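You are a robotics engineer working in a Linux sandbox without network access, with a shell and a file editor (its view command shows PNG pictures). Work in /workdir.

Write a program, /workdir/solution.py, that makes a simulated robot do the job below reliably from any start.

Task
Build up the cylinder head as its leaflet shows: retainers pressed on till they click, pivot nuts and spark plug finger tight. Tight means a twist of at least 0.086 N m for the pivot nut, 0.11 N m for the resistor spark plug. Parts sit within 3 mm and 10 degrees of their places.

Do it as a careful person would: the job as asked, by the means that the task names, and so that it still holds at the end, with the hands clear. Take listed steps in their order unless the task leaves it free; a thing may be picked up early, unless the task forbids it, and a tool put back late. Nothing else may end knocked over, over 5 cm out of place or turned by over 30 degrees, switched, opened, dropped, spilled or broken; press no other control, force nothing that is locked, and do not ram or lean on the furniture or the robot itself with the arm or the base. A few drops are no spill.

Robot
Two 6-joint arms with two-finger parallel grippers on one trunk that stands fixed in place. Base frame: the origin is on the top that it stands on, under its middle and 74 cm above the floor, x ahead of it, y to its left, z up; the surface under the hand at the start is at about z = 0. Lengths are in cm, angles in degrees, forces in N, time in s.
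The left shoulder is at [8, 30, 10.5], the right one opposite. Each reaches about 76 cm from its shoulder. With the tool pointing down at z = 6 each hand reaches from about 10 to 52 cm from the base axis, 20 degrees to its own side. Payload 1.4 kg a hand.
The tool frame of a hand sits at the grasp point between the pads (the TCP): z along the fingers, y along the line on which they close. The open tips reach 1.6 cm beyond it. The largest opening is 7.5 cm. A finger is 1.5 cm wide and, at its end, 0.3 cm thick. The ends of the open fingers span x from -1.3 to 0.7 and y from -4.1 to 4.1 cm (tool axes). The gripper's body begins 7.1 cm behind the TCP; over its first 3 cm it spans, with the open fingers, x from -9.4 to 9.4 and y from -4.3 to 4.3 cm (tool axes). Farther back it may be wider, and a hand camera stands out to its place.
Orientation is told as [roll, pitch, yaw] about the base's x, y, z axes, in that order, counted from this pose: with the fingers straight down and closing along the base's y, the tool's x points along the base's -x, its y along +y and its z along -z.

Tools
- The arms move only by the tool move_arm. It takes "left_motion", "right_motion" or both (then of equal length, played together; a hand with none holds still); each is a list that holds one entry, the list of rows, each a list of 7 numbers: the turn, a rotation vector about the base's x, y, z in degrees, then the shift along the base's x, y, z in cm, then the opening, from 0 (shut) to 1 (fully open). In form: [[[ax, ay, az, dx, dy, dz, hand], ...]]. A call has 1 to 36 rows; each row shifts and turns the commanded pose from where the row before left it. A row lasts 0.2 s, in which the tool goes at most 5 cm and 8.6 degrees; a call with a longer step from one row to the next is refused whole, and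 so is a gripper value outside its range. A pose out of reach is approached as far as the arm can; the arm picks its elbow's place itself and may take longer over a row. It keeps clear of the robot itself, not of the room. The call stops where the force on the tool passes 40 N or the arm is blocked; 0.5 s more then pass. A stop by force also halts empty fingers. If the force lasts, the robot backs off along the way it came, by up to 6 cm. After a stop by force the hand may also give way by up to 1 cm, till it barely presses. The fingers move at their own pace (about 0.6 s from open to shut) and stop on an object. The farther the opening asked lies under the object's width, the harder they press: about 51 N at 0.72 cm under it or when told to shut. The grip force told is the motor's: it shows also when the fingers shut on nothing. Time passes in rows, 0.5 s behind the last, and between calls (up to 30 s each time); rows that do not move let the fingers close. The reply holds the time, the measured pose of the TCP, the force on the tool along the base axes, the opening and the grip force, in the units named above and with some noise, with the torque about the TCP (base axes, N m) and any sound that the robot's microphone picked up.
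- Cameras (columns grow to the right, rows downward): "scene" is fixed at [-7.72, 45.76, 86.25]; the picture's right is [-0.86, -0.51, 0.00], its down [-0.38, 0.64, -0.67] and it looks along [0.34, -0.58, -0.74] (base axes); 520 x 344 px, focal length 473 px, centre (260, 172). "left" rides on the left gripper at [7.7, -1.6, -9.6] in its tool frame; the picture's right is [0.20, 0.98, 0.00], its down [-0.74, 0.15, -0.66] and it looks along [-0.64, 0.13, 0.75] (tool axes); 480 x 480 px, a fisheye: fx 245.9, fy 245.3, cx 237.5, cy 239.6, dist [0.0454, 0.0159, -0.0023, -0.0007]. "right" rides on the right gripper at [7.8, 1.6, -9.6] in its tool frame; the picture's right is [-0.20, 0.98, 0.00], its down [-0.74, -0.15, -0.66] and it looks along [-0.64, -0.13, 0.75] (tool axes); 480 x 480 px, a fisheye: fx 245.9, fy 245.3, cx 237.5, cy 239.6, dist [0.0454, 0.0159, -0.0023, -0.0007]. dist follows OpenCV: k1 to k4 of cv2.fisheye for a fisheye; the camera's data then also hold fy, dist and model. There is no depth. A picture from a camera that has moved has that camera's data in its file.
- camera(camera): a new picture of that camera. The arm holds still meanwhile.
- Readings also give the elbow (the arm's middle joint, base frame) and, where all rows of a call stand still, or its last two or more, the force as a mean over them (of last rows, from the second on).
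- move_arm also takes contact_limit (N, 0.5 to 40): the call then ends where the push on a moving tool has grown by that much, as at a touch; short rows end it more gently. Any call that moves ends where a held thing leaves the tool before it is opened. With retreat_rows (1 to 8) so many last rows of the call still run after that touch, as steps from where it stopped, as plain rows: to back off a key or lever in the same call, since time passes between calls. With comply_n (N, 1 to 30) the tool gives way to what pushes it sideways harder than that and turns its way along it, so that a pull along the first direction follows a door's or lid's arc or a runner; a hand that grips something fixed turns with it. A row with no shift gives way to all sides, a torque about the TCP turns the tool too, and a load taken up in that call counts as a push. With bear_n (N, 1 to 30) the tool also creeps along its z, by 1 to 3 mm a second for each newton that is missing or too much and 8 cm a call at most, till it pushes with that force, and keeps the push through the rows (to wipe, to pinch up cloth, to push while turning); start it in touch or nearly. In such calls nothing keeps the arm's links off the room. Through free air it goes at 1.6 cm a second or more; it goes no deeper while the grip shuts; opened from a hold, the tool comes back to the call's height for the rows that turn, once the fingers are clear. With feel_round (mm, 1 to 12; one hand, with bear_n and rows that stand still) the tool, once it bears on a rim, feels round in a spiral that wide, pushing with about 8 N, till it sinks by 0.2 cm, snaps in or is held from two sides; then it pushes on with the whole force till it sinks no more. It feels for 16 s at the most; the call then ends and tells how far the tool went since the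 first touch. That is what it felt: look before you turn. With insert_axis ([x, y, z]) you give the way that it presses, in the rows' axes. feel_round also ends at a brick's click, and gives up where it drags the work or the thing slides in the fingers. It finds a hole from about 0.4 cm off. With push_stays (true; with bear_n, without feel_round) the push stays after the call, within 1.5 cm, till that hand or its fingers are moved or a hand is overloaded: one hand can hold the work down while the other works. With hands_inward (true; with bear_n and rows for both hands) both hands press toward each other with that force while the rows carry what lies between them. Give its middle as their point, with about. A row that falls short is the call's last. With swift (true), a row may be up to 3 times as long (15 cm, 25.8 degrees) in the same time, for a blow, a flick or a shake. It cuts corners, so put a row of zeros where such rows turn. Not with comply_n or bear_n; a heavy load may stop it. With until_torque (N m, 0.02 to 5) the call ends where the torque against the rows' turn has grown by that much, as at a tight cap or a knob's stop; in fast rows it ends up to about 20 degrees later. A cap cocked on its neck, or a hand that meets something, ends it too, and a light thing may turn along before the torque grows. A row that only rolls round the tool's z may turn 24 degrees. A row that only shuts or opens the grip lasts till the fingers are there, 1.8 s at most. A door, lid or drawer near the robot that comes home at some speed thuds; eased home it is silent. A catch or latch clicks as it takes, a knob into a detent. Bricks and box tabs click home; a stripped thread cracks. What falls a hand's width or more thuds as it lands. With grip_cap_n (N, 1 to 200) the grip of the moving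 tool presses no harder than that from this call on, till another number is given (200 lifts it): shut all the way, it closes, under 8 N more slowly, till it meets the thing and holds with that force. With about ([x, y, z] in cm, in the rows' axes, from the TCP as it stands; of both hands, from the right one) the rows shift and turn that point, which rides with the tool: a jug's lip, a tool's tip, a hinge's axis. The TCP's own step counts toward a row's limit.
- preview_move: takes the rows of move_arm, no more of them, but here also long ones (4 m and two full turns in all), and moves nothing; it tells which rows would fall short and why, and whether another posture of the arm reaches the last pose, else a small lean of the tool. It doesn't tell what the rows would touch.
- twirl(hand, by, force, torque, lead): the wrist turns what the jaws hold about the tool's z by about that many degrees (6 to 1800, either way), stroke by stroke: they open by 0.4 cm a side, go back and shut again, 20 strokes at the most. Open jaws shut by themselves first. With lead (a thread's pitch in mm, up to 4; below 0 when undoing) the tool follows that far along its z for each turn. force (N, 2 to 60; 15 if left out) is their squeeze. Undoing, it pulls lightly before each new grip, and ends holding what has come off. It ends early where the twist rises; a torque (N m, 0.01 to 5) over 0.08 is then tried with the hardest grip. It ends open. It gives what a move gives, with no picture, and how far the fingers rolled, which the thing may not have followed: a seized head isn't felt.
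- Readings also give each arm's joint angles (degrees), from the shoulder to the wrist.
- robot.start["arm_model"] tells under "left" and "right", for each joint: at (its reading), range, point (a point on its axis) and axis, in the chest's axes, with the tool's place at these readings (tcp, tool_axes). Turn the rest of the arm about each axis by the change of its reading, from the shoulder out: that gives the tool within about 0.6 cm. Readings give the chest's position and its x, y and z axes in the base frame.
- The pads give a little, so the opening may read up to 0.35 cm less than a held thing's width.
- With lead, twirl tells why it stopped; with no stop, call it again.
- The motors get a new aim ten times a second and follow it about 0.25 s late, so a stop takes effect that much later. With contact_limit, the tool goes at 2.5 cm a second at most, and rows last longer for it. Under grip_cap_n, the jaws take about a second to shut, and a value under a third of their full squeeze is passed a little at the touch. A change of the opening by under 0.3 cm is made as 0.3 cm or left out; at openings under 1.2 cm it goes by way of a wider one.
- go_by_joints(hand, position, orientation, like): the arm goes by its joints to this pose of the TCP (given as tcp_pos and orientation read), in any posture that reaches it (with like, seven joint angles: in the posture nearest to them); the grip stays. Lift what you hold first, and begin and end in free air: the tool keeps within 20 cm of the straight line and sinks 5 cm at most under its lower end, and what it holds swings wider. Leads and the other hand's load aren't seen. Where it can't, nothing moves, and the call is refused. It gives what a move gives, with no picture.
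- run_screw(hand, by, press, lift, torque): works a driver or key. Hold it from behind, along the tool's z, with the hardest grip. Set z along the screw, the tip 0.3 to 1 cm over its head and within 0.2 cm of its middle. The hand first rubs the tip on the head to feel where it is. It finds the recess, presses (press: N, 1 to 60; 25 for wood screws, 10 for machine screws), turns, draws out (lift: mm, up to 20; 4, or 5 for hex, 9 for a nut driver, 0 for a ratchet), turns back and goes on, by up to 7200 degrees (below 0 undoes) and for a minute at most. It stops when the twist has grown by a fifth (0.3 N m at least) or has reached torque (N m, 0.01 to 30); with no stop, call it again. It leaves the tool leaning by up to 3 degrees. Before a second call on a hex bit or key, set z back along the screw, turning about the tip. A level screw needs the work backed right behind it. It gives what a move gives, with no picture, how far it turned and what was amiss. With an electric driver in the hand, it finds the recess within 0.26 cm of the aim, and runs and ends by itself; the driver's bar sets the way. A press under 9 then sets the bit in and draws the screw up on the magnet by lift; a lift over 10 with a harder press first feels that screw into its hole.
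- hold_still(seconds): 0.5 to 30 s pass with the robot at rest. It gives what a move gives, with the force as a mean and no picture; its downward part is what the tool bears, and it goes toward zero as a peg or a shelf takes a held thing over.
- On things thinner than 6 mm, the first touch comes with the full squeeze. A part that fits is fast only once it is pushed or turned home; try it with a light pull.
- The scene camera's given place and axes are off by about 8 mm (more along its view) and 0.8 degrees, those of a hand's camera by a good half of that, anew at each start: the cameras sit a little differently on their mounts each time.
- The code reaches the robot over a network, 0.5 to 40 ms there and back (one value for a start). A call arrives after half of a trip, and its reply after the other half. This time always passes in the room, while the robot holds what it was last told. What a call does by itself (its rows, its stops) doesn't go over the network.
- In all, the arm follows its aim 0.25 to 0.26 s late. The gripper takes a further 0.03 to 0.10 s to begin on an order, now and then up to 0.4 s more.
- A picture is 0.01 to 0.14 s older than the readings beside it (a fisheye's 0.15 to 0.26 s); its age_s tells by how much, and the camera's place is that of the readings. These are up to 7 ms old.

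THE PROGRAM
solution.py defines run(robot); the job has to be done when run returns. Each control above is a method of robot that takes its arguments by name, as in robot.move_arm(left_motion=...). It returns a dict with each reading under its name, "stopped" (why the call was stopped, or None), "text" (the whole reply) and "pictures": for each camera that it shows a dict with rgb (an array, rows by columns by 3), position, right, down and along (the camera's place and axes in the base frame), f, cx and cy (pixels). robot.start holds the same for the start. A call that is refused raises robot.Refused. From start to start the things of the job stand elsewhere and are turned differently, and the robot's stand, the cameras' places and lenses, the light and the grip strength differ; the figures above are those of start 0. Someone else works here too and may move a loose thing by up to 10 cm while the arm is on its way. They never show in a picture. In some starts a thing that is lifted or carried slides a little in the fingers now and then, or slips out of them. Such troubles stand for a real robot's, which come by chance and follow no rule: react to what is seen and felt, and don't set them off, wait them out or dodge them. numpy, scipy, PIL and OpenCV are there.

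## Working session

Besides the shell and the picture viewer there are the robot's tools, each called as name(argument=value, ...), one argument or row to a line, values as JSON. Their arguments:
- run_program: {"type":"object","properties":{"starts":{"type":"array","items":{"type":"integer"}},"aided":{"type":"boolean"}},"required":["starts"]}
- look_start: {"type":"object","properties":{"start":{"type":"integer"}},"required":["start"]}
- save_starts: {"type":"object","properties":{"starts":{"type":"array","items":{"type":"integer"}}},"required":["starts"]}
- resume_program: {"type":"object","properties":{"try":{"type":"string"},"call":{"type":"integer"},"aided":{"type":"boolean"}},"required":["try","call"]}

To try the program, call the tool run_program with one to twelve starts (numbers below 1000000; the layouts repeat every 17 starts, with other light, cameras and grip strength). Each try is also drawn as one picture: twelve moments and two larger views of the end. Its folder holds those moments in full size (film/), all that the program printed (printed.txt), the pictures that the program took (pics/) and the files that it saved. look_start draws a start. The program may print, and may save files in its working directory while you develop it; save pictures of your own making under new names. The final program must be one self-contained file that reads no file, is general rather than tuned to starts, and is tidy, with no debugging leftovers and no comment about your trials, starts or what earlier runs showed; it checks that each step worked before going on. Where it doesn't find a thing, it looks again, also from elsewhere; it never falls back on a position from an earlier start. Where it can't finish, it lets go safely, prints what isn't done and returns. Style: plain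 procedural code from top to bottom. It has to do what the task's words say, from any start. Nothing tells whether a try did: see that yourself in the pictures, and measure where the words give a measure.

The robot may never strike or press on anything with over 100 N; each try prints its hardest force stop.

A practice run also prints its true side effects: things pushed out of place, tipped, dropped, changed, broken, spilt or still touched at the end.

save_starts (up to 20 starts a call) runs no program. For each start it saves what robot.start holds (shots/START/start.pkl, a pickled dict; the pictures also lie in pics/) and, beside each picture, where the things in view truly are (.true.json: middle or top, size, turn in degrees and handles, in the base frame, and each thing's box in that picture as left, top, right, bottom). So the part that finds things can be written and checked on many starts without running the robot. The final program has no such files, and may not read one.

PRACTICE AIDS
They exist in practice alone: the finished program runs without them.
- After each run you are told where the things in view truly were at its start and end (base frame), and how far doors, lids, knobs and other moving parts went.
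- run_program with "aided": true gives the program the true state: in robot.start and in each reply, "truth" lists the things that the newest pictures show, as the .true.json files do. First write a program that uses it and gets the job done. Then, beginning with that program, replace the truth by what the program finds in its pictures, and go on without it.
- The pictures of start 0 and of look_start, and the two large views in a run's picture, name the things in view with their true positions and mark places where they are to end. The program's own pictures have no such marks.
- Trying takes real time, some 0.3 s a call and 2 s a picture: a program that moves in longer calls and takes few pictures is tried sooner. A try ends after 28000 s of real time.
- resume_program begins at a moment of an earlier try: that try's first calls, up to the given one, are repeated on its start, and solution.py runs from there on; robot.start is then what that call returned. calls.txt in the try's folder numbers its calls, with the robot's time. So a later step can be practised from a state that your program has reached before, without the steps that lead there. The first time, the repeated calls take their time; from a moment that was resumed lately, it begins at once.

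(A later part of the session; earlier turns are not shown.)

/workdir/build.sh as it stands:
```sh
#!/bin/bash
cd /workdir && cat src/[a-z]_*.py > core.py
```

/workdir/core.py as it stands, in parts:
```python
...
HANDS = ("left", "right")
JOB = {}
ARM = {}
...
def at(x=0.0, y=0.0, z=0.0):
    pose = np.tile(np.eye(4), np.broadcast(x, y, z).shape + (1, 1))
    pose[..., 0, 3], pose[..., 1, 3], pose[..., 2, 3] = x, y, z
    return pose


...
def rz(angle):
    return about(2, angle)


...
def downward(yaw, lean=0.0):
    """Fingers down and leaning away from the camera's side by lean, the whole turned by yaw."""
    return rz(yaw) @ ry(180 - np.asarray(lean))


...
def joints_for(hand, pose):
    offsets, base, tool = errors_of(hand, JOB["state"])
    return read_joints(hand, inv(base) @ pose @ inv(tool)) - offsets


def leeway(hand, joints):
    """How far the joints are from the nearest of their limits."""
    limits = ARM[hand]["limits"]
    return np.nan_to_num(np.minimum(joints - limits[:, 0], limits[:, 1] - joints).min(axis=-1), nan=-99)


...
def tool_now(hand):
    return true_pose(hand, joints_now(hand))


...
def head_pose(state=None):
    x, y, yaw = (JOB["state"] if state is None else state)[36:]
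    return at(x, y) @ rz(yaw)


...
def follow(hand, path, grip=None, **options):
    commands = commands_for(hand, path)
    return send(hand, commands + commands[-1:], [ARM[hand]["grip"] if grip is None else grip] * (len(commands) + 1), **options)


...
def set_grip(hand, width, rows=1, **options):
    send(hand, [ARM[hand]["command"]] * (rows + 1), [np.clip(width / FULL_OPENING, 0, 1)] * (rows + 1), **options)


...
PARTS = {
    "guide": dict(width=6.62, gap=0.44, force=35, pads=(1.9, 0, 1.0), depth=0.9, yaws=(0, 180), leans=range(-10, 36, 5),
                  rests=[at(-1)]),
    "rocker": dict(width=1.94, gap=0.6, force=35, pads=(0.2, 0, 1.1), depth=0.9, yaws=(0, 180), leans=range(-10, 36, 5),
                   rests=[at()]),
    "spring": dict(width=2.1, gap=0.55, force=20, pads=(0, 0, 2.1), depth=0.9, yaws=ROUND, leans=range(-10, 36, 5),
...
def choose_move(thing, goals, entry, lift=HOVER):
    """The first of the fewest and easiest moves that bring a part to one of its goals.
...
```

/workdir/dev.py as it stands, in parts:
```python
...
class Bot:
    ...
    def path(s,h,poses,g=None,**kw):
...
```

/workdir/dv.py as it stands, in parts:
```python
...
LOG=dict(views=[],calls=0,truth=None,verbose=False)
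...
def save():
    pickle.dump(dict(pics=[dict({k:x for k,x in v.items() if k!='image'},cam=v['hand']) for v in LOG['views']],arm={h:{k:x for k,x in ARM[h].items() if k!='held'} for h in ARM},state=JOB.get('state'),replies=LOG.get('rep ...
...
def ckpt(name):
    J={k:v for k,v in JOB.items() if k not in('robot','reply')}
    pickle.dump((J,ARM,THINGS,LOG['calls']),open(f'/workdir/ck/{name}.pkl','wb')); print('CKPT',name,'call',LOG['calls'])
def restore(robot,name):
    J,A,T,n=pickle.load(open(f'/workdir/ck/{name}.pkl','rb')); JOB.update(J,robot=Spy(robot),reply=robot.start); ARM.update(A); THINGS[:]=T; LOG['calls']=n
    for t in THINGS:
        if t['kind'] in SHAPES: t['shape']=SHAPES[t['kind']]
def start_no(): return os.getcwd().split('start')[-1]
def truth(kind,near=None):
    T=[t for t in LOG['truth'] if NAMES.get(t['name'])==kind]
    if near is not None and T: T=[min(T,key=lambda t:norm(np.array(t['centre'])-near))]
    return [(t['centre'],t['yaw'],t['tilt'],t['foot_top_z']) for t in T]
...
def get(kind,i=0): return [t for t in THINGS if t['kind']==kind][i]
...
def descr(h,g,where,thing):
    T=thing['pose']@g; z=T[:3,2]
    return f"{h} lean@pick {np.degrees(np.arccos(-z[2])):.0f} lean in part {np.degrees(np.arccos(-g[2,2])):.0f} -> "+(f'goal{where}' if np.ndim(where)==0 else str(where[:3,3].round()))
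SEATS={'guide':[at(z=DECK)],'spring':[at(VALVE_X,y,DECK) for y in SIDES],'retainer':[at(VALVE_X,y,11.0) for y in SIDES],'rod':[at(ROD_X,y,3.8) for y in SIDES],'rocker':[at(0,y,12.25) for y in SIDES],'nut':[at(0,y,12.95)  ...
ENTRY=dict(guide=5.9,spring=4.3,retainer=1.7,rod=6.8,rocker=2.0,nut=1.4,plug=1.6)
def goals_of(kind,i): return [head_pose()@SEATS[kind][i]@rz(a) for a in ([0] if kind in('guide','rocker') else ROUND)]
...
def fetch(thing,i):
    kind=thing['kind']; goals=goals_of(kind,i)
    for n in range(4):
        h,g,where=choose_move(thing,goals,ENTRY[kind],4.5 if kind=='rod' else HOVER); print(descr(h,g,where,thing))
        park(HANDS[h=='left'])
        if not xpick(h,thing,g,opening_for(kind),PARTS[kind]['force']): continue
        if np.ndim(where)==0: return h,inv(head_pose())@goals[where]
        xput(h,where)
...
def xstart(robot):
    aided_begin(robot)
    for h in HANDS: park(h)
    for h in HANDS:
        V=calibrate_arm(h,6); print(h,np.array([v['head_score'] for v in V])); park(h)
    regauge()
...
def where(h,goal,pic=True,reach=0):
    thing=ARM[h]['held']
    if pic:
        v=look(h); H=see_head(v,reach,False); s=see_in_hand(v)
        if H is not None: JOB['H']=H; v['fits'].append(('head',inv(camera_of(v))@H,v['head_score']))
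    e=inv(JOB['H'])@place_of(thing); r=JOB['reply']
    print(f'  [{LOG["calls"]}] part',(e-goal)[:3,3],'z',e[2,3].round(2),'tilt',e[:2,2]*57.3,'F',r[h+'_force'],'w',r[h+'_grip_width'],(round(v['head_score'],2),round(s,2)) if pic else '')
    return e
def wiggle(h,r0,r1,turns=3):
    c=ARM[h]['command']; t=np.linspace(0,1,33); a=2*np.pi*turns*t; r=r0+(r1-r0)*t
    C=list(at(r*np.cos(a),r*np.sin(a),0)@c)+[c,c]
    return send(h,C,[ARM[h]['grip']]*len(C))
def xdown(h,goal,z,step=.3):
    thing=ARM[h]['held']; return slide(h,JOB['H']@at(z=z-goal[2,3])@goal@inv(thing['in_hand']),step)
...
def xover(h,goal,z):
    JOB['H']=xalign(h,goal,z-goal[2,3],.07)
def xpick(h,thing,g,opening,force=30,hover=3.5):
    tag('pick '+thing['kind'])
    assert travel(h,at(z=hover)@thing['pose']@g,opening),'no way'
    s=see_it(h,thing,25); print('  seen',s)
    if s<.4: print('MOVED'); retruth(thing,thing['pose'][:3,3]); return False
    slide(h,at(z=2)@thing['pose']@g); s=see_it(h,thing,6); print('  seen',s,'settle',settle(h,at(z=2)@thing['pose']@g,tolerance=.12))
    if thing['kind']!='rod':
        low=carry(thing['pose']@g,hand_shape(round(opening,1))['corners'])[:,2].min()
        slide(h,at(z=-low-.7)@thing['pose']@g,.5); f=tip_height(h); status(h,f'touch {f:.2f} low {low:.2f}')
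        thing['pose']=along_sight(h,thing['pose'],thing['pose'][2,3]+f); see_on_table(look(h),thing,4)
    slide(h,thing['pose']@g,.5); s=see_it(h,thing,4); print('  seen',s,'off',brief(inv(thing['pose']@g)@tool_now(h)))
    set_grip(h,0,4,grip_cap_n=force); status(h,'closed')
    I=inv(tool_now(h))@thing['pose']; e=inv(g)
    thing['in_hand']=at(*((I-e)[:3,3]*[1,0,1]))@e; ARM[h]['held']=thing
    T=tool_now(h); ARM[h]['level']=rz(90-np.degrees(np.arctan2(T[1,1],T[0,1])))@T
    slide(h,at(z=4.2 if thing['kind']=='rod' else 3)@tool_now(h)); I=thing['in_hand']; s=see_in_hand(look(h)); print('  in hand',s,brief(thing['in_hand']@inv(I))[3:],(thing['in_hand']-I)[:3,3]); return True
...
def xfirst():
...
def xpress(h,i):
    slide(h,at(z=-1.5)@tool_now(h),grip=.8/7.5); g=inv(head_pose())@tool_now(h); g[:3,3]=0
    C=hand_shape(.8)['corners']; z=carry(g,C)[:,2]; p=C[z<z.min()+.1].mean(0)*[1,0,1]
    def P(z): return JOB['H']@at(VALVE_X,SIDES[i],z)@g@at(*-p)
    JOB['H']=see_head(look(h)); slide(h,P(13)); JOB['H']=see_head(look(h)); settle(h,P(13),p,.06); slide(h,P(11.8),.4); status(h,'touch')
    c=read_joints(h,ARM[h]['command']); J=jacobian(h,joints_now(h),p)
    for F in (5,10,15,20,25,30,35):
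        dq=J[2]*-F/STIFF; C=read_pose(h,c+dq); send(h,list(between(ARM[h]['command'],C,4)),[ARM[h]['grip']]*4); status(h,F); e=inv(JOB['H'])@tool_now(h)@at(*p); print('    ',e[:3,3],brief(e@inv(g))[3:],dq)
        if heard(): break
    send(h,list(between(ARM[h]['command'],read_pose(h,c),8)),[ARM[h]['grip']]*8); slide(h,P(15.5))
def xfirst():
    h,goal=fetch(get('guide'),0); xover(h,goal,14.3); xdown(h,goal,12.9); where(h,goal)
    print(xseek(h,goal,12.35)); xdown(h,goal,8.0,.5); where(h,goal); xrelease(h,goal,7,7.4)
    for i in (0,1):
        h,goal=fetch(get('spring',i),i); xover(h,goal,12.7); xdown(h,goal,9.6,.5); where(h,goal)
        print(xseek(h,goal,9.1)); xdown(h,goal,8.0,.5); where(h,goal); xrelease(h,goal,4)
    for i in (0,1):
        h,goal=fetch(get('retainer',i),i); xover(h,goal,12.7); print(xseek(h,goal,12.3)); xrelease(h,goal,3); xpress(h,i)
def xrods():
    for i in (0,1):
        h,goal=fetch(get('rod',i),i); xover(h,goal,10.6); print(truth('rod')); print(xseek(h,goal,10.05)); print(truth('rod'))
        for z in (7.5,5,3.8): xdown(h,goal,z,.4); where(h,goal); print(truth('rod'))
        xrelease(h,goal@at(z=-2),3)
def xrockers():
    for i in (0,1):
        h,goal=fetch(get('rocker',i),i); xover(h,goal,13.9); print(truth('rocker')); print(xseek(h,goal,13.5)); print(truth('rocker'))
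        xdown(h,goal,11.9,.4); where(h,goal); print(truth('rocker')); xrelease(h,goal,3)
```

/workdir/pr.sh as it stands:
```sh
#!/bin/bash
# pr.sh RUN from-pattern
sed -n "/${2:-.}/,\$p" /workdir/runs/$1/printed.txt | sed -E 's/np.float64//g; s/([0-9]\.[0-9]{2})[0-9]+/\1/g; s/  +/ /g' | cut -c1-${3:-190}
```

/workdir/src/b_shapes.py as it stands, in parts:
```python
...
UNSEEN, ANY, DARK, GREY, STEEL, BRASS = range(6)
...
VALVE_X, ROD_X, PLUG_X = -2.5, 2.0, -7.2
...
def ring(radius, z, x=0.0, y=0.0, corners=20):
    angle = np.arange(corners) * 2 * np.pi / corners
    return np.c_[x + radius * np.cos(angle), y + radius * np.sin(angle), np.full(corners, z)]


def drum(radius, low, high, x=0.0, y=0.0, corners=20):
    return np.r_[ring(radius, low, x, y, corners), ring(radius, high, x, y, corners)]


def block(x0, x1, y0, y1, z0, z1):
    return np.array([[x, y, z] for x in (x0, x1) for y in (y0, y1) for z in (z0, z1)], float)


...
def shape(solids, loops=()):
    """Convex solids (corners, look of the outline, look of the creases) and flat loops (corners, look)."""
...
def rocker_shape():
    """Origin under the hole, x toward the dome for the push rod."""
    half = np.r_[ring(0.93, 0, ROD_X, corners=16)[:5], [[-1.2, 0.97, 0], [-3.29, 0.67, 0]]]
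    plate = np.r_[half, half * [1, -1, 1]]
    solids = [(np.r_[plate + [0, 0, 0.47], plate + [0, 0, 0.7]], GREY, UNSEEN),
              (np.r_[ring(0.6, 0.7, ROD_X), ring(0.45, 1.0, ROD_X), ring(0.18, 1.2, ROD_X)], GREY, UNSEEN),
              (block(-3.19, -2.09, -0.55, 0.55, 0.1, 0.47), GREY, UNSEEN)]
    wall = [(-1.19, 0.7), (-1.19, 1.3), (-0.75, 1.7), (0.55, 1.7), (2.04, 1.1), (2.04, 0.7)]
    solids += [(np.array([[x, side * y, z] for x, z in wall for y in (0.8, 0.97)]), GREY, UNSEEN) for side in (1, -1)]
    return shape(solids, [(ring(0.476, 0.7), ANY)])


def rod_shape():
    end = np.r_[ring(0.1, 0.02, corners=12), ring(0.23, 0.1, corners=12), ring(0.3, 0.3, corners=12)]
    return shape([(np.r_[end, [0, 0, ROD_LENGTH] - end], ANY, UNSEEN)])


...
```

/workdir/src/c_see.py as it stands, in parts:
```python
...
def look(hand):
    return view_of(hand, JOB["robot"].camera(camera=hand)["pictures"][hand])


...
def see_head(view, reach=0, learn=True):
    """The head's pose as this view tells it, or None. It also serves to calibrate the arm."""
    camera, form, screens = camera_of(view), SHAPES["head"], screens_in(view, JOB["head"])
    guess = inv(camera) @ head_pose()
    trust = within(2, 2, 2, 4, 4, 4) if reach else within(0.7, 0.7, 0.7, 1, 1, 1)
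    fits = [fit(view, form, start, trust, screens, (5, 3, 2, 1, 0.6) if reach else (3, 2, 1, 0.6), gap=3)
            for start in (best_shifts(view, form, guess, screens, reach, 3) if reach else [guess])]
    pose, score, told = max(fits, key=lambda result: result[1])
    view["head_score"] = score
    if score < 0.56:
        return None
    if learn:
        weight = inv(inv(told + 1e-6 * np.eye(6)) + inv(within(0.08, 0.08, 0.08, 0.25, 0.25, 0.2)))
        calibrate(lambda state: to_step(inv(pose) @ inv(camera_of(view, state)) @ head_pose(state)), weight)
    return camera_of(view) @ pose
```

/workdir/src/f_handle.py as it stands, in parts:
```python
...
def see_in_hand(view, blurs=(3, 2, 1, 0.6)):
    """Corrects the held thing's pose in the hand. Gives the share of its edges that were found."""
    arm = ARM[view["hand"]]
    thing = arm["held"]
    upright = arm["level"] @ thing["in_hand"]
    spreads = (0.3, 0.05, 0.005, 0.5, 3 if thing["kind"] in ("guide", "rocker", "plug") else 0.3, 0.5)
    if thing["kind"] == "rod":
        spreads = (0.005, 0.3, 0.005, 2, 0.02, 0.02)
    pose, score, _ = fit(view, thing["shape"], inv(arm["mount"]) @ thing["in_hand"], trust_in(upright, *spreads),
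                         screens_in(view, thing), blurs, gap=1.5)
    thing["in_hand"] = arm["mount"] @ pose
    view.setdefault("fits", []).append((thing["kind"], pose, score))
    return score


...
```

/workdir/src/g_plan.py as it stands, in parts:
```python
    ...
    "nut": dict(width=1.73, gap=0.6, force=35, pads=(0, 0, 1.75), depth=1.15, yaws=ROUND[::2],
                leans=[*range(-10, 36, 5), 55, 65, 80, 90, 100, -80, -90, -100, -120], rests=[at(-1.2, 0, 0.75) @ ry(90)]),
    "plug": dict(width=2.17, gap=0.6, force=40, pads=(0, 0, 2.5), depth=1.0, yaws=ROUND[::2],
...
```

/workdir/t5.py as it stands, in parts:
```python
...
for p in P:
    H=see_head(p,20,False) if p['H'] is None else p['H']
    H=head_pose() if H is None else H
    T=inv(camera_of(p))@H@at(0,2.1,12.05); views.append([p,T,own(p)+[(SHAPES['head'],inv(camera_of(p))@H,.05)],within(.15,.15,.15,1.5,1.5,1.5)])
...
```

View /workdir/v/a.png

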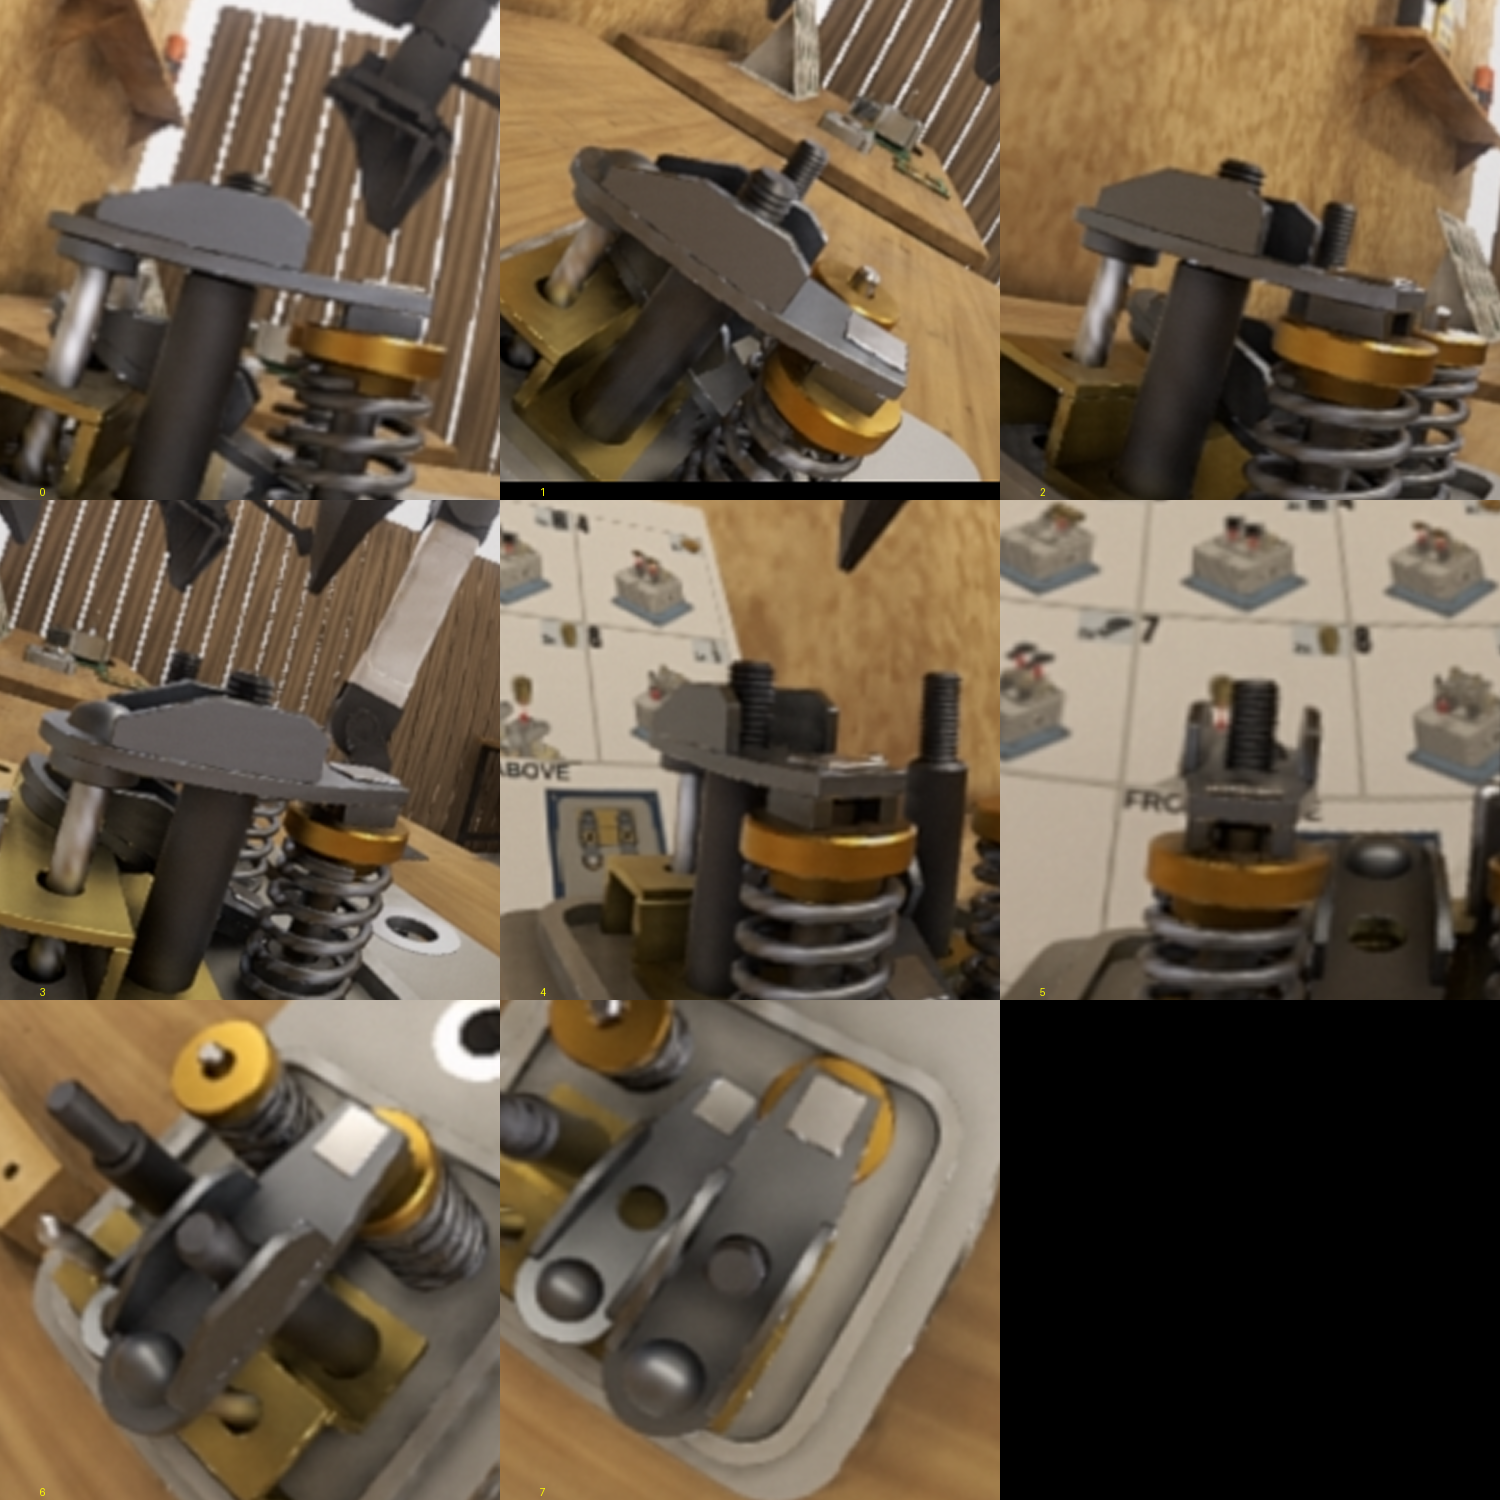

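```bash
cd /workdir && rm -f v/a.png && sed -i "s/    H=see_head(p,20,False) if p\['H'\] is None else p\['H'\]/    H=p['H']/; s/    H=head_pose() if H is None else H/    H=camera_of(p)@fit(p,SHAPES['head'],inv(camera_of(p))@head_pose(),within(.3,.3,.3,1,1,1),own(p))[0] if H is None else H/" t5.py && python3 t5.py
```

```text
rd=0.875(0.01) xd=2.001(0.01) xk=-1.208(0.06) w=0.914(0.01) x0=-3.047(0.01) w0=0.618(0.01) z0=0.494(0.01) z1=0.763(0.01) rb=0.567(0.02) hb=0.429(0.01) rc=0.660(0.01) zc=0.120(0.01) a0=-1.090(0.01) za=1.380(0.02) a1=-0.717(0.03) zt=1.688(0.01) a2=0.762(0.03) a3=2.010(0.02) zb=1.069(0.02) wi=0.835(0.01) wo=0.876(0.01) l0=-2.953(0.02) l1=-1.917(0.02) li=0.380(0.01) lo=0.619(0.01) rh=0.403(0.01) p0=-3.035(0.01) p1=-2.025(0.01) pw=0.449(0.00)
inl [0.71 0.61 0.68 0.64 0.67 0.65 0.59 0.71 0.79 0.68 0.71 0.67 0.71 0.68 0.63 0.62]
```

View /workdir/v/a.png

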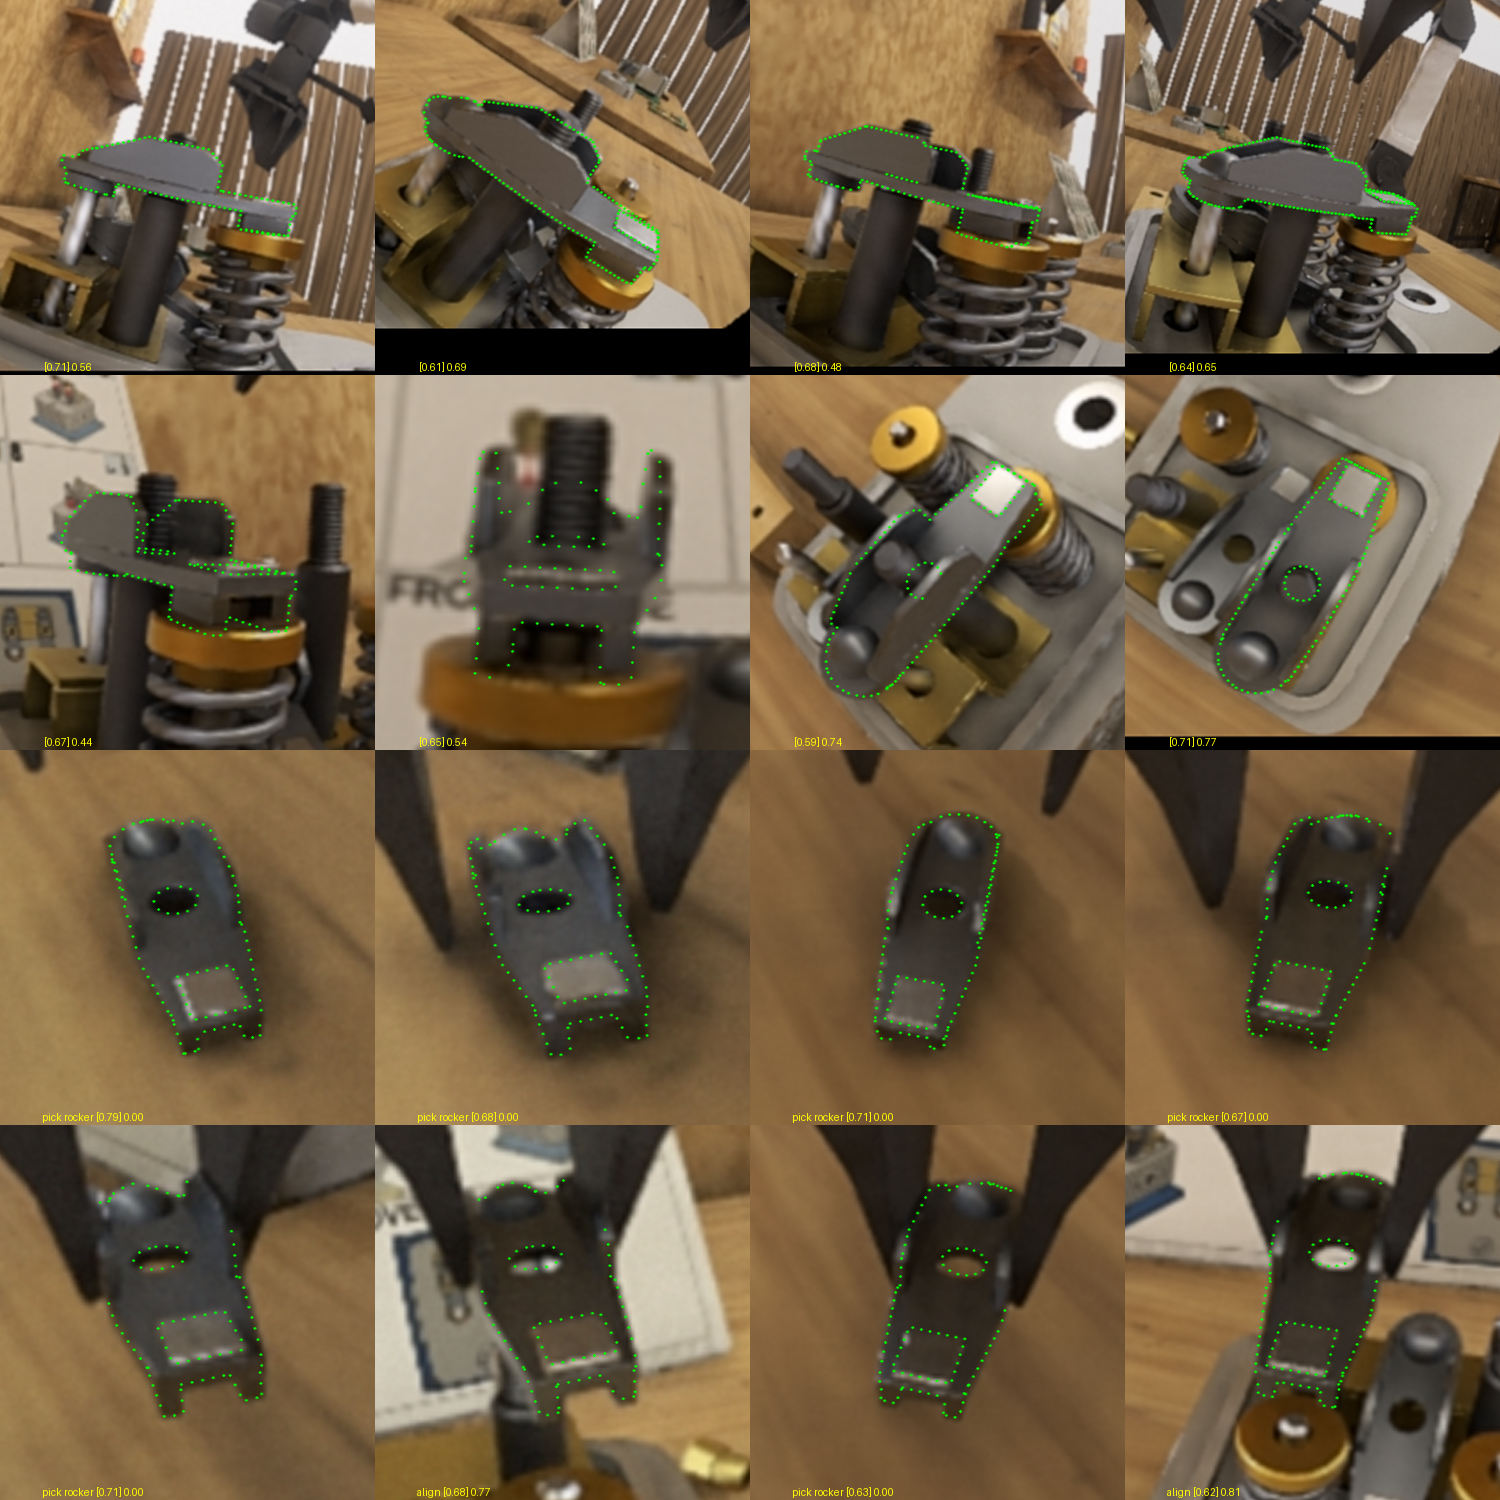

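```bash
cd /workdir && python3 - <<'E'
s=open('src/b_shapes.py').read()
a=s.index("    half = np.r_[ring(0.93"); b=s.index("def rod_shape")
s=s[:a]+'''    half = np.r_[ring(0.88, 0, ROD_X, corners=16)[:5], [[-1.2, 0.92, 0], [-3.06, 0.62, 0]]]
    plate = np.r_[half, half * [1, -1, 1]]
    wall = np.array([[x, y, z] for y in (0.78, 0.9)
                     for x, z in ((-1.09, 0.76), (-1.09, 1.38), (-0.72, 1.69), (0.76, 1.69), (2.01, 1.07), (2.01, 0.76))])
    lug = block(-2.95, -1.92, 0.38, 0.62, 0, 0.49)
    solids = [np.r_[plate + [0, 0, 0.49], plate + [0, 0, 0.76]], wall, wall * [1, -1, 1], lug, lug * [1, -1, 1],
              np.r_[ring(0.57, 0.76, ROD_X), ring(0.43, 1.04, ROD_X), ring(0.17, 1.19, ROD_X)], drum(0.66, 0.1, 0.49, ROD_X)]
    pad = block(-3.03, -2.03, -0.45, 0.45, 0.79, 0.79)[[0, 4, 6, 2]]
    return shape([(corners, STEEL, UNSEEN) for corners in solids], [(ring(0.43, 0.76), DARK), (pad, ANY)])


'''+s[b:]
open('src/b_shapes.py','w').write(s)
s=open('src/f_handle.py').read()
s=s.replace('3 if thing["kind"] in ("guide", "rocker", "plug") else 0.3','1 if thing["kind"] in ("guide", "rocker", "plug") else 0.3')
s=s.replace('inv(arm["mount"]) @ thing["in_hand"], trust_in','inv(arm["mount"]) @ thing["gripped"], trust_in')
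open('src/f_handle.py','w').write(s)
s=open('dv.py').read()
s=s.replace("ARM[h]['held']=thing\n    T=tool_now","ARM[h]['held']=thing; thing['gripped']=thing['in_hand']\n    T=tool_now")
s=s.replace("grip=.8/7.5","grip=1.15/7.5").replace("at(0,y,12.25)","at(0,y,12.05)").replace("xdown(h,goal,11.9,.4); where(h,goal); print(truth('rocker'))","xdown(h,goal,11.7,.4); where(h,goal); print(truth('rocker'))").replace("at(0,y,12.95)","at(0,y,12.8)").replace("goal@at(z=-2)","goal@at(z=-2.85)")
open('dv.py','w').write(s)
E
./build.sh; cat > solution.py <<'E'
import sys; sys.path.insert(0,'/workdir')
from dv import *
def run(robot):
    xstart(robot); n=start_no()
    try:
        xfirst(); ckpt(n+'_ret'); xrods(); ckpt(n+'_rods'); xrockers(); ckpt(n+'_rockers')
    finally: save()
E
```

```text
(no output)
```

run_program(
  starts=[2],
  aided=true,
)

```text
start 2: the program ran to its end; ended at 503 s after 351 calls; force stops 0; side effects: none; picture: runs/021_start2/film.png
truly, at the start (base frame, cm): push rod guide middle [19.4, 1.0, 0.8], turned -97.0 degrees; valve spring middle [41.3, 31.9, 1.5], turned -130.0 degrees; push rod middle [41.1, -9.7, 6.1], turned -90.0 degrees; rocker arm middle [54.4, -15.9, 0.9], turned -11.0 degrees; valve spring middle [47.4, 3.1, 1.5], turned -11.0 degrees; push rod middle [41.1, -14.1, 6.1], turned -90.0 degrees; rocker arm middle [22.3, 16.6, 0.9], turned -42.0 degrees; spring retainer middle [34.7, 20.8, 0.5], turned -170.0 degrees; pivot nut middle [36.6, -4.4, 0.8], turned 9.0 degrees; spring retainer middle [41.1, 18.3, 0.5], turned 123.0 degrees; pivot nut middle [49.6, -4.2, 0.8], turned 124.0 degrees; resistor spark plug middle [24.2, -3.5, 0.9], turned 33.0 degrees; cylinder head leaflet middle [65.4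, 13.9, 13.3], turned -82.0 degrees
truly, at the end (base frame, cm): push rod guide middle [38.0, 6.0, 9.3], turned -91.0 degrees; valve spring middle [34.5, 3.9, 10.0], turned -131.0 degrees; rocker arm middle [36.9, 3.8, 13.0], turned -90.0 degrees; valve spring middle [34.4, 8.1, 10.0], turned 65.0 degrees; rocker arm middle [36.9, 8.1, 13.0], turned -91.0 degrees; spring retainer middle [34.5, 3.9, 11.6], turned -173.0 degrees; pivot nut middle [36.6, -4.4, 0.8], turned 9.0 degrees; spring retainer middle [34.5, 8.1, 11.6], turned 124.0 degrees; pivot nut middle [49.6, -4.2, 0.8], turned 124.0 degrees; resistor spark plug middle [24.2, -3.5, 0.9], turned 33.0 degrees; cylinder head leaflet middle [65.4, 13.9, 13.3], turned -82.0 degrees
0.01  0.13]
  head 0.7983078654600672 hand 0.5941007598323129 [-0.03  0.01  0.01] part on head [-0.04  0.01  1.72  0.14  1.56 -0.07]
[([36.9, 3.9, 14.7], -90.0, 1, [13.8, 15.6]), ([22.3, 16.6, 0.9], -42.0, 0, [0.0, 1.7])]
  [308] part [-0.07 -0.04 -0.  ] z 12.05 tilt [-0.13  0.48] F [0.0, 0.5, -1.0] w 1.82 (np.float64(0.78), np.float64(0.63))
True
[([36.9, 3.8, 13.0], -90.0, 1, [12.2, 13.9]), ([22.3, 16.6, 0.9], -42.0, 0, [0.0, 1.7])]
  [310] part [-0.02 -0.03 -0.07] z 11.98 tilt [0.62 0.25] F [2.6, 3.8, 4.2] w 1.82 (np.float64(0.78), np.float64(0.65))
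[([36.9, 3.8, 13.0], -90.0, 1, [12.1, 13.8]), ([22.3, 16.6, 0.9], -42.0, 0, [0.0, 1.7])]
truth [([36.9, 3.8, 13.0], -90.0, 0, [12.1, 13.8]), ([22.3, 16.6, 0.9], -42.0, 0, [0.0, 1.7])]
left lean@pick 15 lean in part 15 -> goal0
  seen 0.7632750759352088
  seen 0.7376146820330098 settle [-0.04 -0.04 -0.2 ]
  [321] touch -0.02 low 0.41 on head [-14.68  10.68   1.54] F [-0.6, 0.8, 8.7] M [0.1, 0.12, 0.0] w 3.1 0.3 
  seen 0.661323843609766 off [-0.09  0.13 -0.08 -0.33  0.03  0.76]
  [325] closed on head [-14.67  10.54   2.08] F [-0.6, -0.1, -0.2] M [0.01, 0.0, 0.0] w 1.85 30.4 
  in hand 0.6465316418975227 [0.2  1.49 0.15] [-0.03  0.04  0.01]
  head 0.7819272641121363 hand 0.5682990687860445 [-0.04 -0.04  0.01] part on head [-0.    0.18  3.03 -0.12 -1.04  0.22]
  settle [-0.06 -0.03  0.04]
  head 0.7863477682477813 hand 0.5827490807793456 [ 0.04  0.03 -0.01] part on head [ 0.05  0.09  1.75 -0.   -0.42 -0.01]
  settle [ 0.   -0.07 -0.02]
  head 0.7845369366105448 hand 0.5865485687654008 [-0.  0.  0.] part on head [0.01 0.07 1.86 0.25 0.22 0.04]
[([36.9, 3.8, 13.0], -90.0, 0, [12.1, 13.8]), ([37.1, 8.1, 14.8], -91.0, 0, [13.9, 15.6])]
  [341] part [0.03 0.03 1.78] z 13.83 tilt [-0.87  0.71] F [0.3, -1.7, 5.7] w 1.82 (np.float64(0.79), np.float64(0.6))
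  [343] part [-0.01 -0.26  1.77] z 13.82 tilt [-1.08  1.29] F [1.9, -1.4, 4.4] w 1.82 (np.float64(0.79), np.float64(0.58))
  [346] part [-0.17 -0.01  0.74] z 12.79 tilt [ 0.7  -0.37] F [1.7, -0.9, 0.7] w 1.82 (np.float64(0.77), np.float64(0.68))
True
[([36.9, 3.8, 13.0], -90.0, 0, [12.1, 13.8]), ([36.9, 8.1, 13.6], -91.0, 1, [12.7, 14.5])]
  [348] part [-0.14  0.01  0.06] z 12.11 tilt [0.15 0.1 ] F [1.9, -1.6, 2.9] w 1.82 (np.float64(0.77), np.float64(0.68))
[([36.9, 3.8, 13.0], -90.0, 0, [12.1, 13.8]), ([36.9, 8.1, 13.0], -91.0, 0, [12.1, 13.8])]
truth [([36.9, 3.8, 13.0], -90.0, 0, [12.1, 13.8]), ([36.9, 8.1, 13.0], -91.0, 0, [12.1, 13.8])]
CKPT 2_rockers call 351
```

```bash
cd /workdir && ./pr.sh 021_start2 | grep -E "MOVED|heard|CKPT|^True|^False|\] [0-9]+ on head|touch on|lean@" | cut -c1-120
```

```text
left lean@pick 20 lean in part 20 -> goal0
True
left lean@pick 15 lean in part 15 -> goal0
True
left lean@pick 15 lean in part 15 -> goal5
True
left lean@pick 15 lean in part 15 -> goal0
True
 [167] touch on head [-2.05 -1.99 13.73] F [2.1, -2.0, 2.8] M [0.07, 0.01, -0.03] w 1.15 0.2 
 [168] 5 on head [-2.09 -1.98 13.64] F [1.1, -2.2, 7.4] M [0.05, 0.0, -0.02] w 1.15 0.0 
 [169] 10 on head [-2.12 -1.95 13.54] F [1.3, -2.0, 10.8] M [0.05, 0.05, -0.02] w 1.15 0.1 
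 [170] 15 on head [-2.12 -1.93 13.43] F [-0.9, 1.9, 13.6] M [-0.01, -0.03, 0.01] w 1.15 0.0 
 ! 171 move_arm ['heard: snap']
 [171] 20 on head [-2.19 -1.88 13.3 ] F [0.5, -0.2, 18.2] M [0.07, -0.09, 0.0] w 1.15 0.3 
left lean@pick 15 lean in part 15 -> goal0
True
 [206] touch on head [-2.11 2.16 13.74] F [1.2, -1.1, 2.3] M [0.05, 0.03, -0.01] w 1.13 0.1 
 [207] 5 on head [-2.16 2.15 13.64] F [1.1, 0.2, 6.2] M [0.0, 0.02, -0.02] w 1.13 0.2 
 [208] 10 on head [-2.18 2.18 13.58] F [-0.1, 0.2, 8.8] M [-0.01, 0.04, -0.03] w 1.13 0.1 
 [209] 15 on head [-2.17 2.23 13.48] F [-0.1, 0.8, 13.2] M [-0.06, -0.02, -0.01] w 1.13 0.0 
 [210] 20 on head [-2.23 2.23 13.42] F [0.2, -0.5, 19.9] M [0.0, 0.06, 0.01] w 1.13 0.1 
 ! 211 move_arm ['heard: snap']
 [211] 25 on head [-2.33 2.27 13.19] F [-0.9, 1.4, 21.2] M [-0.04, 0.05, -0.05] w 1.13 0.1 
CKPT 2_ret call 213
left lean@pick 30 lean in part 30 -> goal1
True
right lean@pick 35 lean in part 35 -> goal1
True
CKPT 2_rods call 281
right lean@pick 25 lean in part 25 -> goal0
True
left lean@pick 15 lean in part 15 -> goal0
True
CKPT 2_rockers call 351
```

```bash
cd /workdir && cat > t6.py <<'E'
from dv import *
class R: pass
D=pickle.load(open('runs/021_start2/data.pkl','rb')); r=R(); r.start=D['replies'][-1][1]; r.Refused=Exception
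restore(r,'2_rockers')
for k,i in(('nut',0),('nut',1),('plug',0)):
    t=get(k,i); m=choose_move(t,goals_of(k,i),ENTRY[k]); print(k,(inv(head_pose())@t['pose'])[:3,3],t['pose'][:3,2],m and descr(*m,t))
for h in HANDS:
    for k,z in (('nut',0),('plug',0)):
        S=head_pose()@SEATS[k][z]
        for lean in (0,10,15,20,25,30,35,45,55,65,80):
            Y=np.arange(-180,180,5); T=S@at(*PARTS[k]['pads'])@downward(Y,lean)@at(z=-1.1); ok=np.minimum(leeway(h,joints_for(h,T)),leeway(h,joints_for(h,at(z=1.2)@T)))>2
            print(h,k,lean,''.join('#' if o else '.' for o in ok))
E
python3 t6.py
```

```text
nut [-0.38 -9.51  0.75] [ 0.15 -0.99  0.  ] None
nut [ 11.84 -11.16   0.75] [0.83 0.55 0.  ] None
plug [-14.57  -6.6    0.97] [ 0.54 -0.84  0.  ] right lean@pick 35 lean in part 55 -> goal5
left nut 0 ........................................................................
left nut 10 ........................................................................
left nut 15 .................#######################................................
left nut 20 ...............###########################..............................
left nut 25 ..............#############################.............................
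left nut 30 ..............#############################.............................
left nut 35 ..............#############################.............................
left nut 45 .............###############################............................
left nut 55 .............##############################.............................
left nut 65 ..............#############################.............................
left nut 80 ...............###########################..............................
left plug 0 ...#################################################....................
left plug 10 ....###############################################.....................
left plug 15 .....#############################################......................
left plug 20 .....#############################################......................
left plug 25 .......#########################################........................
left plug 30 ........#######################################.........................
left plug 35 .........#####################################..........................
left plug 45 ..........###################################...........................
left plug 55 ...........#################################............................
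left plug 65 ............###############################.............................
left plug 80 ..............###########################...............................
right nut 0 ........................................................................
right nut 10 ........................................................................
right nut 15 ........................................................................
right nut 20 .....................................###################................
right nut 25 ..................................########################..............
right nut 30 .................................###########################............
right nut 35 ................................############################............
right nut 45 ................................#############################...........
right nut 55 ................................#############################...........
right nut 65 ................................#############################...........
right nut 80 ................................############################............
right plug 0 #.......................#########..............................#########
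right plug 10 ............................########################################....
right plug 15 .............................######################################.....
right plug 20 ..............................####################################......
right plug 25 ..............................####################################......
right plug 30 ...............................###################################......
right plug 35 ...............................##################################.......
right plug 45 ...............................##################################.......
right plug 55 ................................################################........
right plug 65 ................................################################........
right plug 80 ..................................############################..........
```

```bash
cd /workdir && python3 - <<'E'
s=open('src/g_plan.py').read()
s=s.replace("leans=[*range(-10, 36, 5), 55, 65, 80, 90, 100, -80, -90, -100, -120]","leans=[*range(-125, -54, 10), *range(55, 126, 10)]")
open('src/g_plan.py','w').write(s)
s=open('src/c_see.py').read()
s=s.replace("if score < 0.56:","if score < 0.42:")
open('src/c_see.py','w').write(s)
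s=open('dv.py').read()
s+='''
def tstat(h,kind,txt=''):
    r=JOB['reply']; near=(inv(JOB['gauge'])@tool_now(h))[:3,3]; T=inv(JOB['H'])@tool_now(h)
    print(f'  [{LOG["calls"]}]',txt,(T@at(z=1.1))[:3,3],'yaw %.1f'%(np.degrees(np.arctan2(T[1,1],T[0,1]))-90),'F',r[h+'_force'],'Mz',r[h+'_wrist_torque'][2],'w',r[h+'_grip_width'],truth(kind,near))
def xturn(h,axis,angle,sink=0,step=7,**k):
    """turn about the vertical through axis (world)"""
    n=int(abs(angle)/step)+1; t=np.arange(1,n+1)/n; T=ARM[h]['aim']
    P=at(*axis[:2])@at(z=-sink*t)@rz(angle*t)@at(*-axis[:2])@T; ARM[h]['aim']=P[-1]; return follow(h,joints_for(h,P),**k)
'''
open('dv.py','w').write(s)
E
./build.sh; python3 t6.py | head -3; cat > solution.py <<'E'
import sys; sys.path.insert(0,'/workdir')
from dv import *
def run(robot):
    restore(robot,'2_rockers')
    try:
        for kind,zo,zc in (('nut',14.4,13.9),):
            h,goal=fetch(get(kind,1),1); xover(h,goal,zo); print(truth(kind)); xdown(h,goal,zc-1); where(h,goal); tstat(h,kind)
            wiggle(h,.3,.6); where(h,goal); tstat(h,kind)
            ARM[h]['aim']=at(z=-.8)@tool_now(h); axis=(JOB['H']@goal)[:3,3]
            for k in range(3): xturn(h,axis,-15); look(h); tstat(h,kind,'turn')
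            set_grip(h,2.6,2); ARM[h]['held']=None; look(h); tstat(h,kind,'open')
    finally: save()
E
```

```text
nut [-0.38 -9.51  0.75] [ 0.15 -0.99  0.  ] right lean@pick 35 lean in part 55 -> goal23
nut [ 11.84 -11.16   0.75] [0.83 0.55 0.  ] right lean@pick 15 lean in part 105 -> [13.  7.  1.]
plug [-14.57  -6.6    0.97] [ 0.54 -0.84  0.  ] right lean@pick 35 lean in part 55 -> goal5
```

resume_program(
  try="021_start2",
  call=351,
  aided=true,
)

```text
start 2: the program ran to its end; ended at 589 s after 56 calls; force stops 0; side effects: none; picture: runs/022_start2/film.png
truly, at the start (base frame, cm): push rod guide middle [19.4, 1.0, 0.8], turned -97.0 degrees; valve spring middle [41.3, 31.9, 1.5], turned -130.0 degrees; push rod middle [41.1, -9.7, 6.1], turned -90.0 degrees; rocker arm middle [54.4, -15.9, 0.9], turned -11.0 degrees; valve spring middle [47.4, 3.1, 1.5], turned -11.0 degrees; push rod middle [41.1, -14.1, 6.1], turned -90.0 degrees; rocker arm middle [22.3, 16.6, 0.9], turned -42.0 degrees; spring retainer middle [34.7, 20.8, 0.5], turned -170.0 degrees; pivot nut middle [36.6, -4.4, 0.8], turned 9.0 degrees; spring retainer middle [41.1, 18.3, 0.5], turned 123.0 degrees; pivot nut middle [49.6, -4.2, 0.8], turned 124.0 degrees; resistor spark plug middle [24.2, -3.5, 0.9], turned 33.0 degrees; cylinder head leaflet middle [65.4, 13.9, 13.3], turned -82.0 degrees
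truly, at the end (base frame, cm): push rod guide middle [38.0, 6.0, 9.3], turned -91.0 degrees; valve spring middle [34.5, 3.9, 10.0], turned -131.0 degrees; rocker arm middle [36.9, 3.8, 13.0], turned -90.0 degrees; valve spring middle [34.4, 8.1, 10.0], turned 65.0 degrees; push rod middle [39.0, 8.0, 6.7], turned -75.0 degrees; rocker arm middle [36.9, 8.1, 13.0], turned -91.0 degrees; spring retainer middle [34.5, 3.9, 11.6], turned -173.0 degrees; pivot nut middle [36.6, -4.4, 0.8], turned 9.0 degrees; spring retainer middle [34.5, 8.1, 11.6], turned 124.0 degrees; pivot nut middle [37.0, 8.1, 14.7], turned 45.0 degrees; resistor spark plug middle [24.2, -3.5, 0.9], turned 33.0 degrees; cylinder head leaflet middle [65.4, 13.9, 13.3], turned -82.0 degrees
3422581289
  seen 0.6871773049567977 settle [ 0.05  0.02 -0.06]
  [357] touch 0.15 low 0.30 on head [ 12.82 -10.22   1.72] F [1.9, 1.6, 7.0] M [-0.14, 0.03, -0.05] w 2.83 0.1 
  seen 0.658418681630556 off [ 0.18 -0.    0.14 -0.17  0.02 -0.92]
  [361] closed on head [ 12.69 -10.09   1.81] F [-1.7, -1.6, 0.2] M [0.0, 0.0, 0.0] w 1.63 29.7 
  in hand 0.6796607981715471 [ 0.03  0.04 -0.36] [-0.02  0.01  0.01]
  [365] down on head [-21.88   1.97   1.56] F [-0.1, 0.3, 4.5] M [-0.03, 0.01, 0.0] w 1.63 30.5 
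   z -0.09544638207141476
  seen 0.6460155358148401
left lean@pick 35 lean in part 55 -> goal0
  seen 0.7409773573197165
  seen 0.736666341825015 settle [ 0.02 -0.03 -0.09]
  [376] touch -0.02 low 0.17 on head [-21.12   3.41   1.52] F [0.2, 3.8, 7.3] M [0.07, -0.07, 0.07] w 2.83 0.1 
  seen 0.7034733669496283 off [-0.01 -0.21 -0.25 -0.18  0.25 -0.23]
  [380] closed on head [-20.61   3.2    2.11] F [-0.6, 0.8, 0.0] M [-0.04, -0.03, -0.01] w 1.63 30.8 
  in hand 0.7040615077765565 [-0.45  0.03  0.24] [0.09 0.06 0.06]
  head 0.704220694708704 hand 0.5524562952481731 [-0.04 -0.01 -0.03] part on head [-0.02  0.39  2.66 -0.65 -0.61 -0.77]
  settle [-0.02 -0.03 -0.01]
  head 0.6474696257355999 hand 0.6273255688585516 [ 0.12 -0.02  0.08] part on head [-0.32 -0.05  1.26  0.68  1.76  0.62]
  settle [ 0.04 -0.05 -0.18]
  head 0.6859347257599239 hand 0.5713976315467781 [0.01 0.01 0.01] part on head [ 0.28  0.24  1.88 -0.98 -1.53 -0.5 ]
[([36.6, -4.4, 0.8], 9.0, 90, [0.0, 1.5]), ([37.0, 8.2, 15.9], 91.0, 3, [14.7, 17.1])]
  [397] part [-0.04 -0.02  0.53] z 13.33 tilt [0.97 0.03] F [-1.2, 1.3, 2.5] w 1.63 (np.float64(0.62), np.float64(0.69))
  [397]  [-0.48  2.06 15.46] yaw 0.8 F [-1.2, 1.3, 2.5] Mz 0.0 w 1.63 [([37.0, 8.1, 14.7], 90.0, 0, [13.5, 15.9])]
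  [399] part [ 0.04 -0.04  0.53] z 13.33 tilt [ 0.64 -0.66] F [-0.3, -0.9, 2.5] w 1.63 (np.float64(0.62), np.float64(0.68))
  [399]  [-0.41  2.02 15.43] yaw 1.0 F [-0.3, -0.9, 2.5] Mz 0.01 w 1.63 [([37.0, 8.1, 14.7], 91.0, 0, [13.5, 15.8])]
  [401] turn [-0.33  2.17 15.46] yaw -14.1 F [-0.9, -1.5, 3.3] Mz 0.05 w 1.63 [([37.0, 8.1, 14.7], 75.0, 0, [13.5, 15.8])]
  [403] turn [-0.27  2.26 15.45] yaw -29.4 F [-1.2, -0.6, 2.2] Mz 0.04 w 1.63 [([37.0, 8.1, 14.7], 60.0, 0, [13.5, 15.8])]
  [405] turn [-0.22  2.34 15.43] yaw -44.5 F [-2.9, -0.3, 0.0] Mz 0.03 w 1.63 [([37.0, 8.1, 14.7], 45.0, 0, [13.5, 15.8])]
  [407] open [-0.22  2.37 14.87] yaw -44.3 F [-1.7, -0.2, -1.4] Mz 0.0 w 2.64 [([37.0, 8.1, 14.7], 45.0, 0, [13.5, 15.8])]
```

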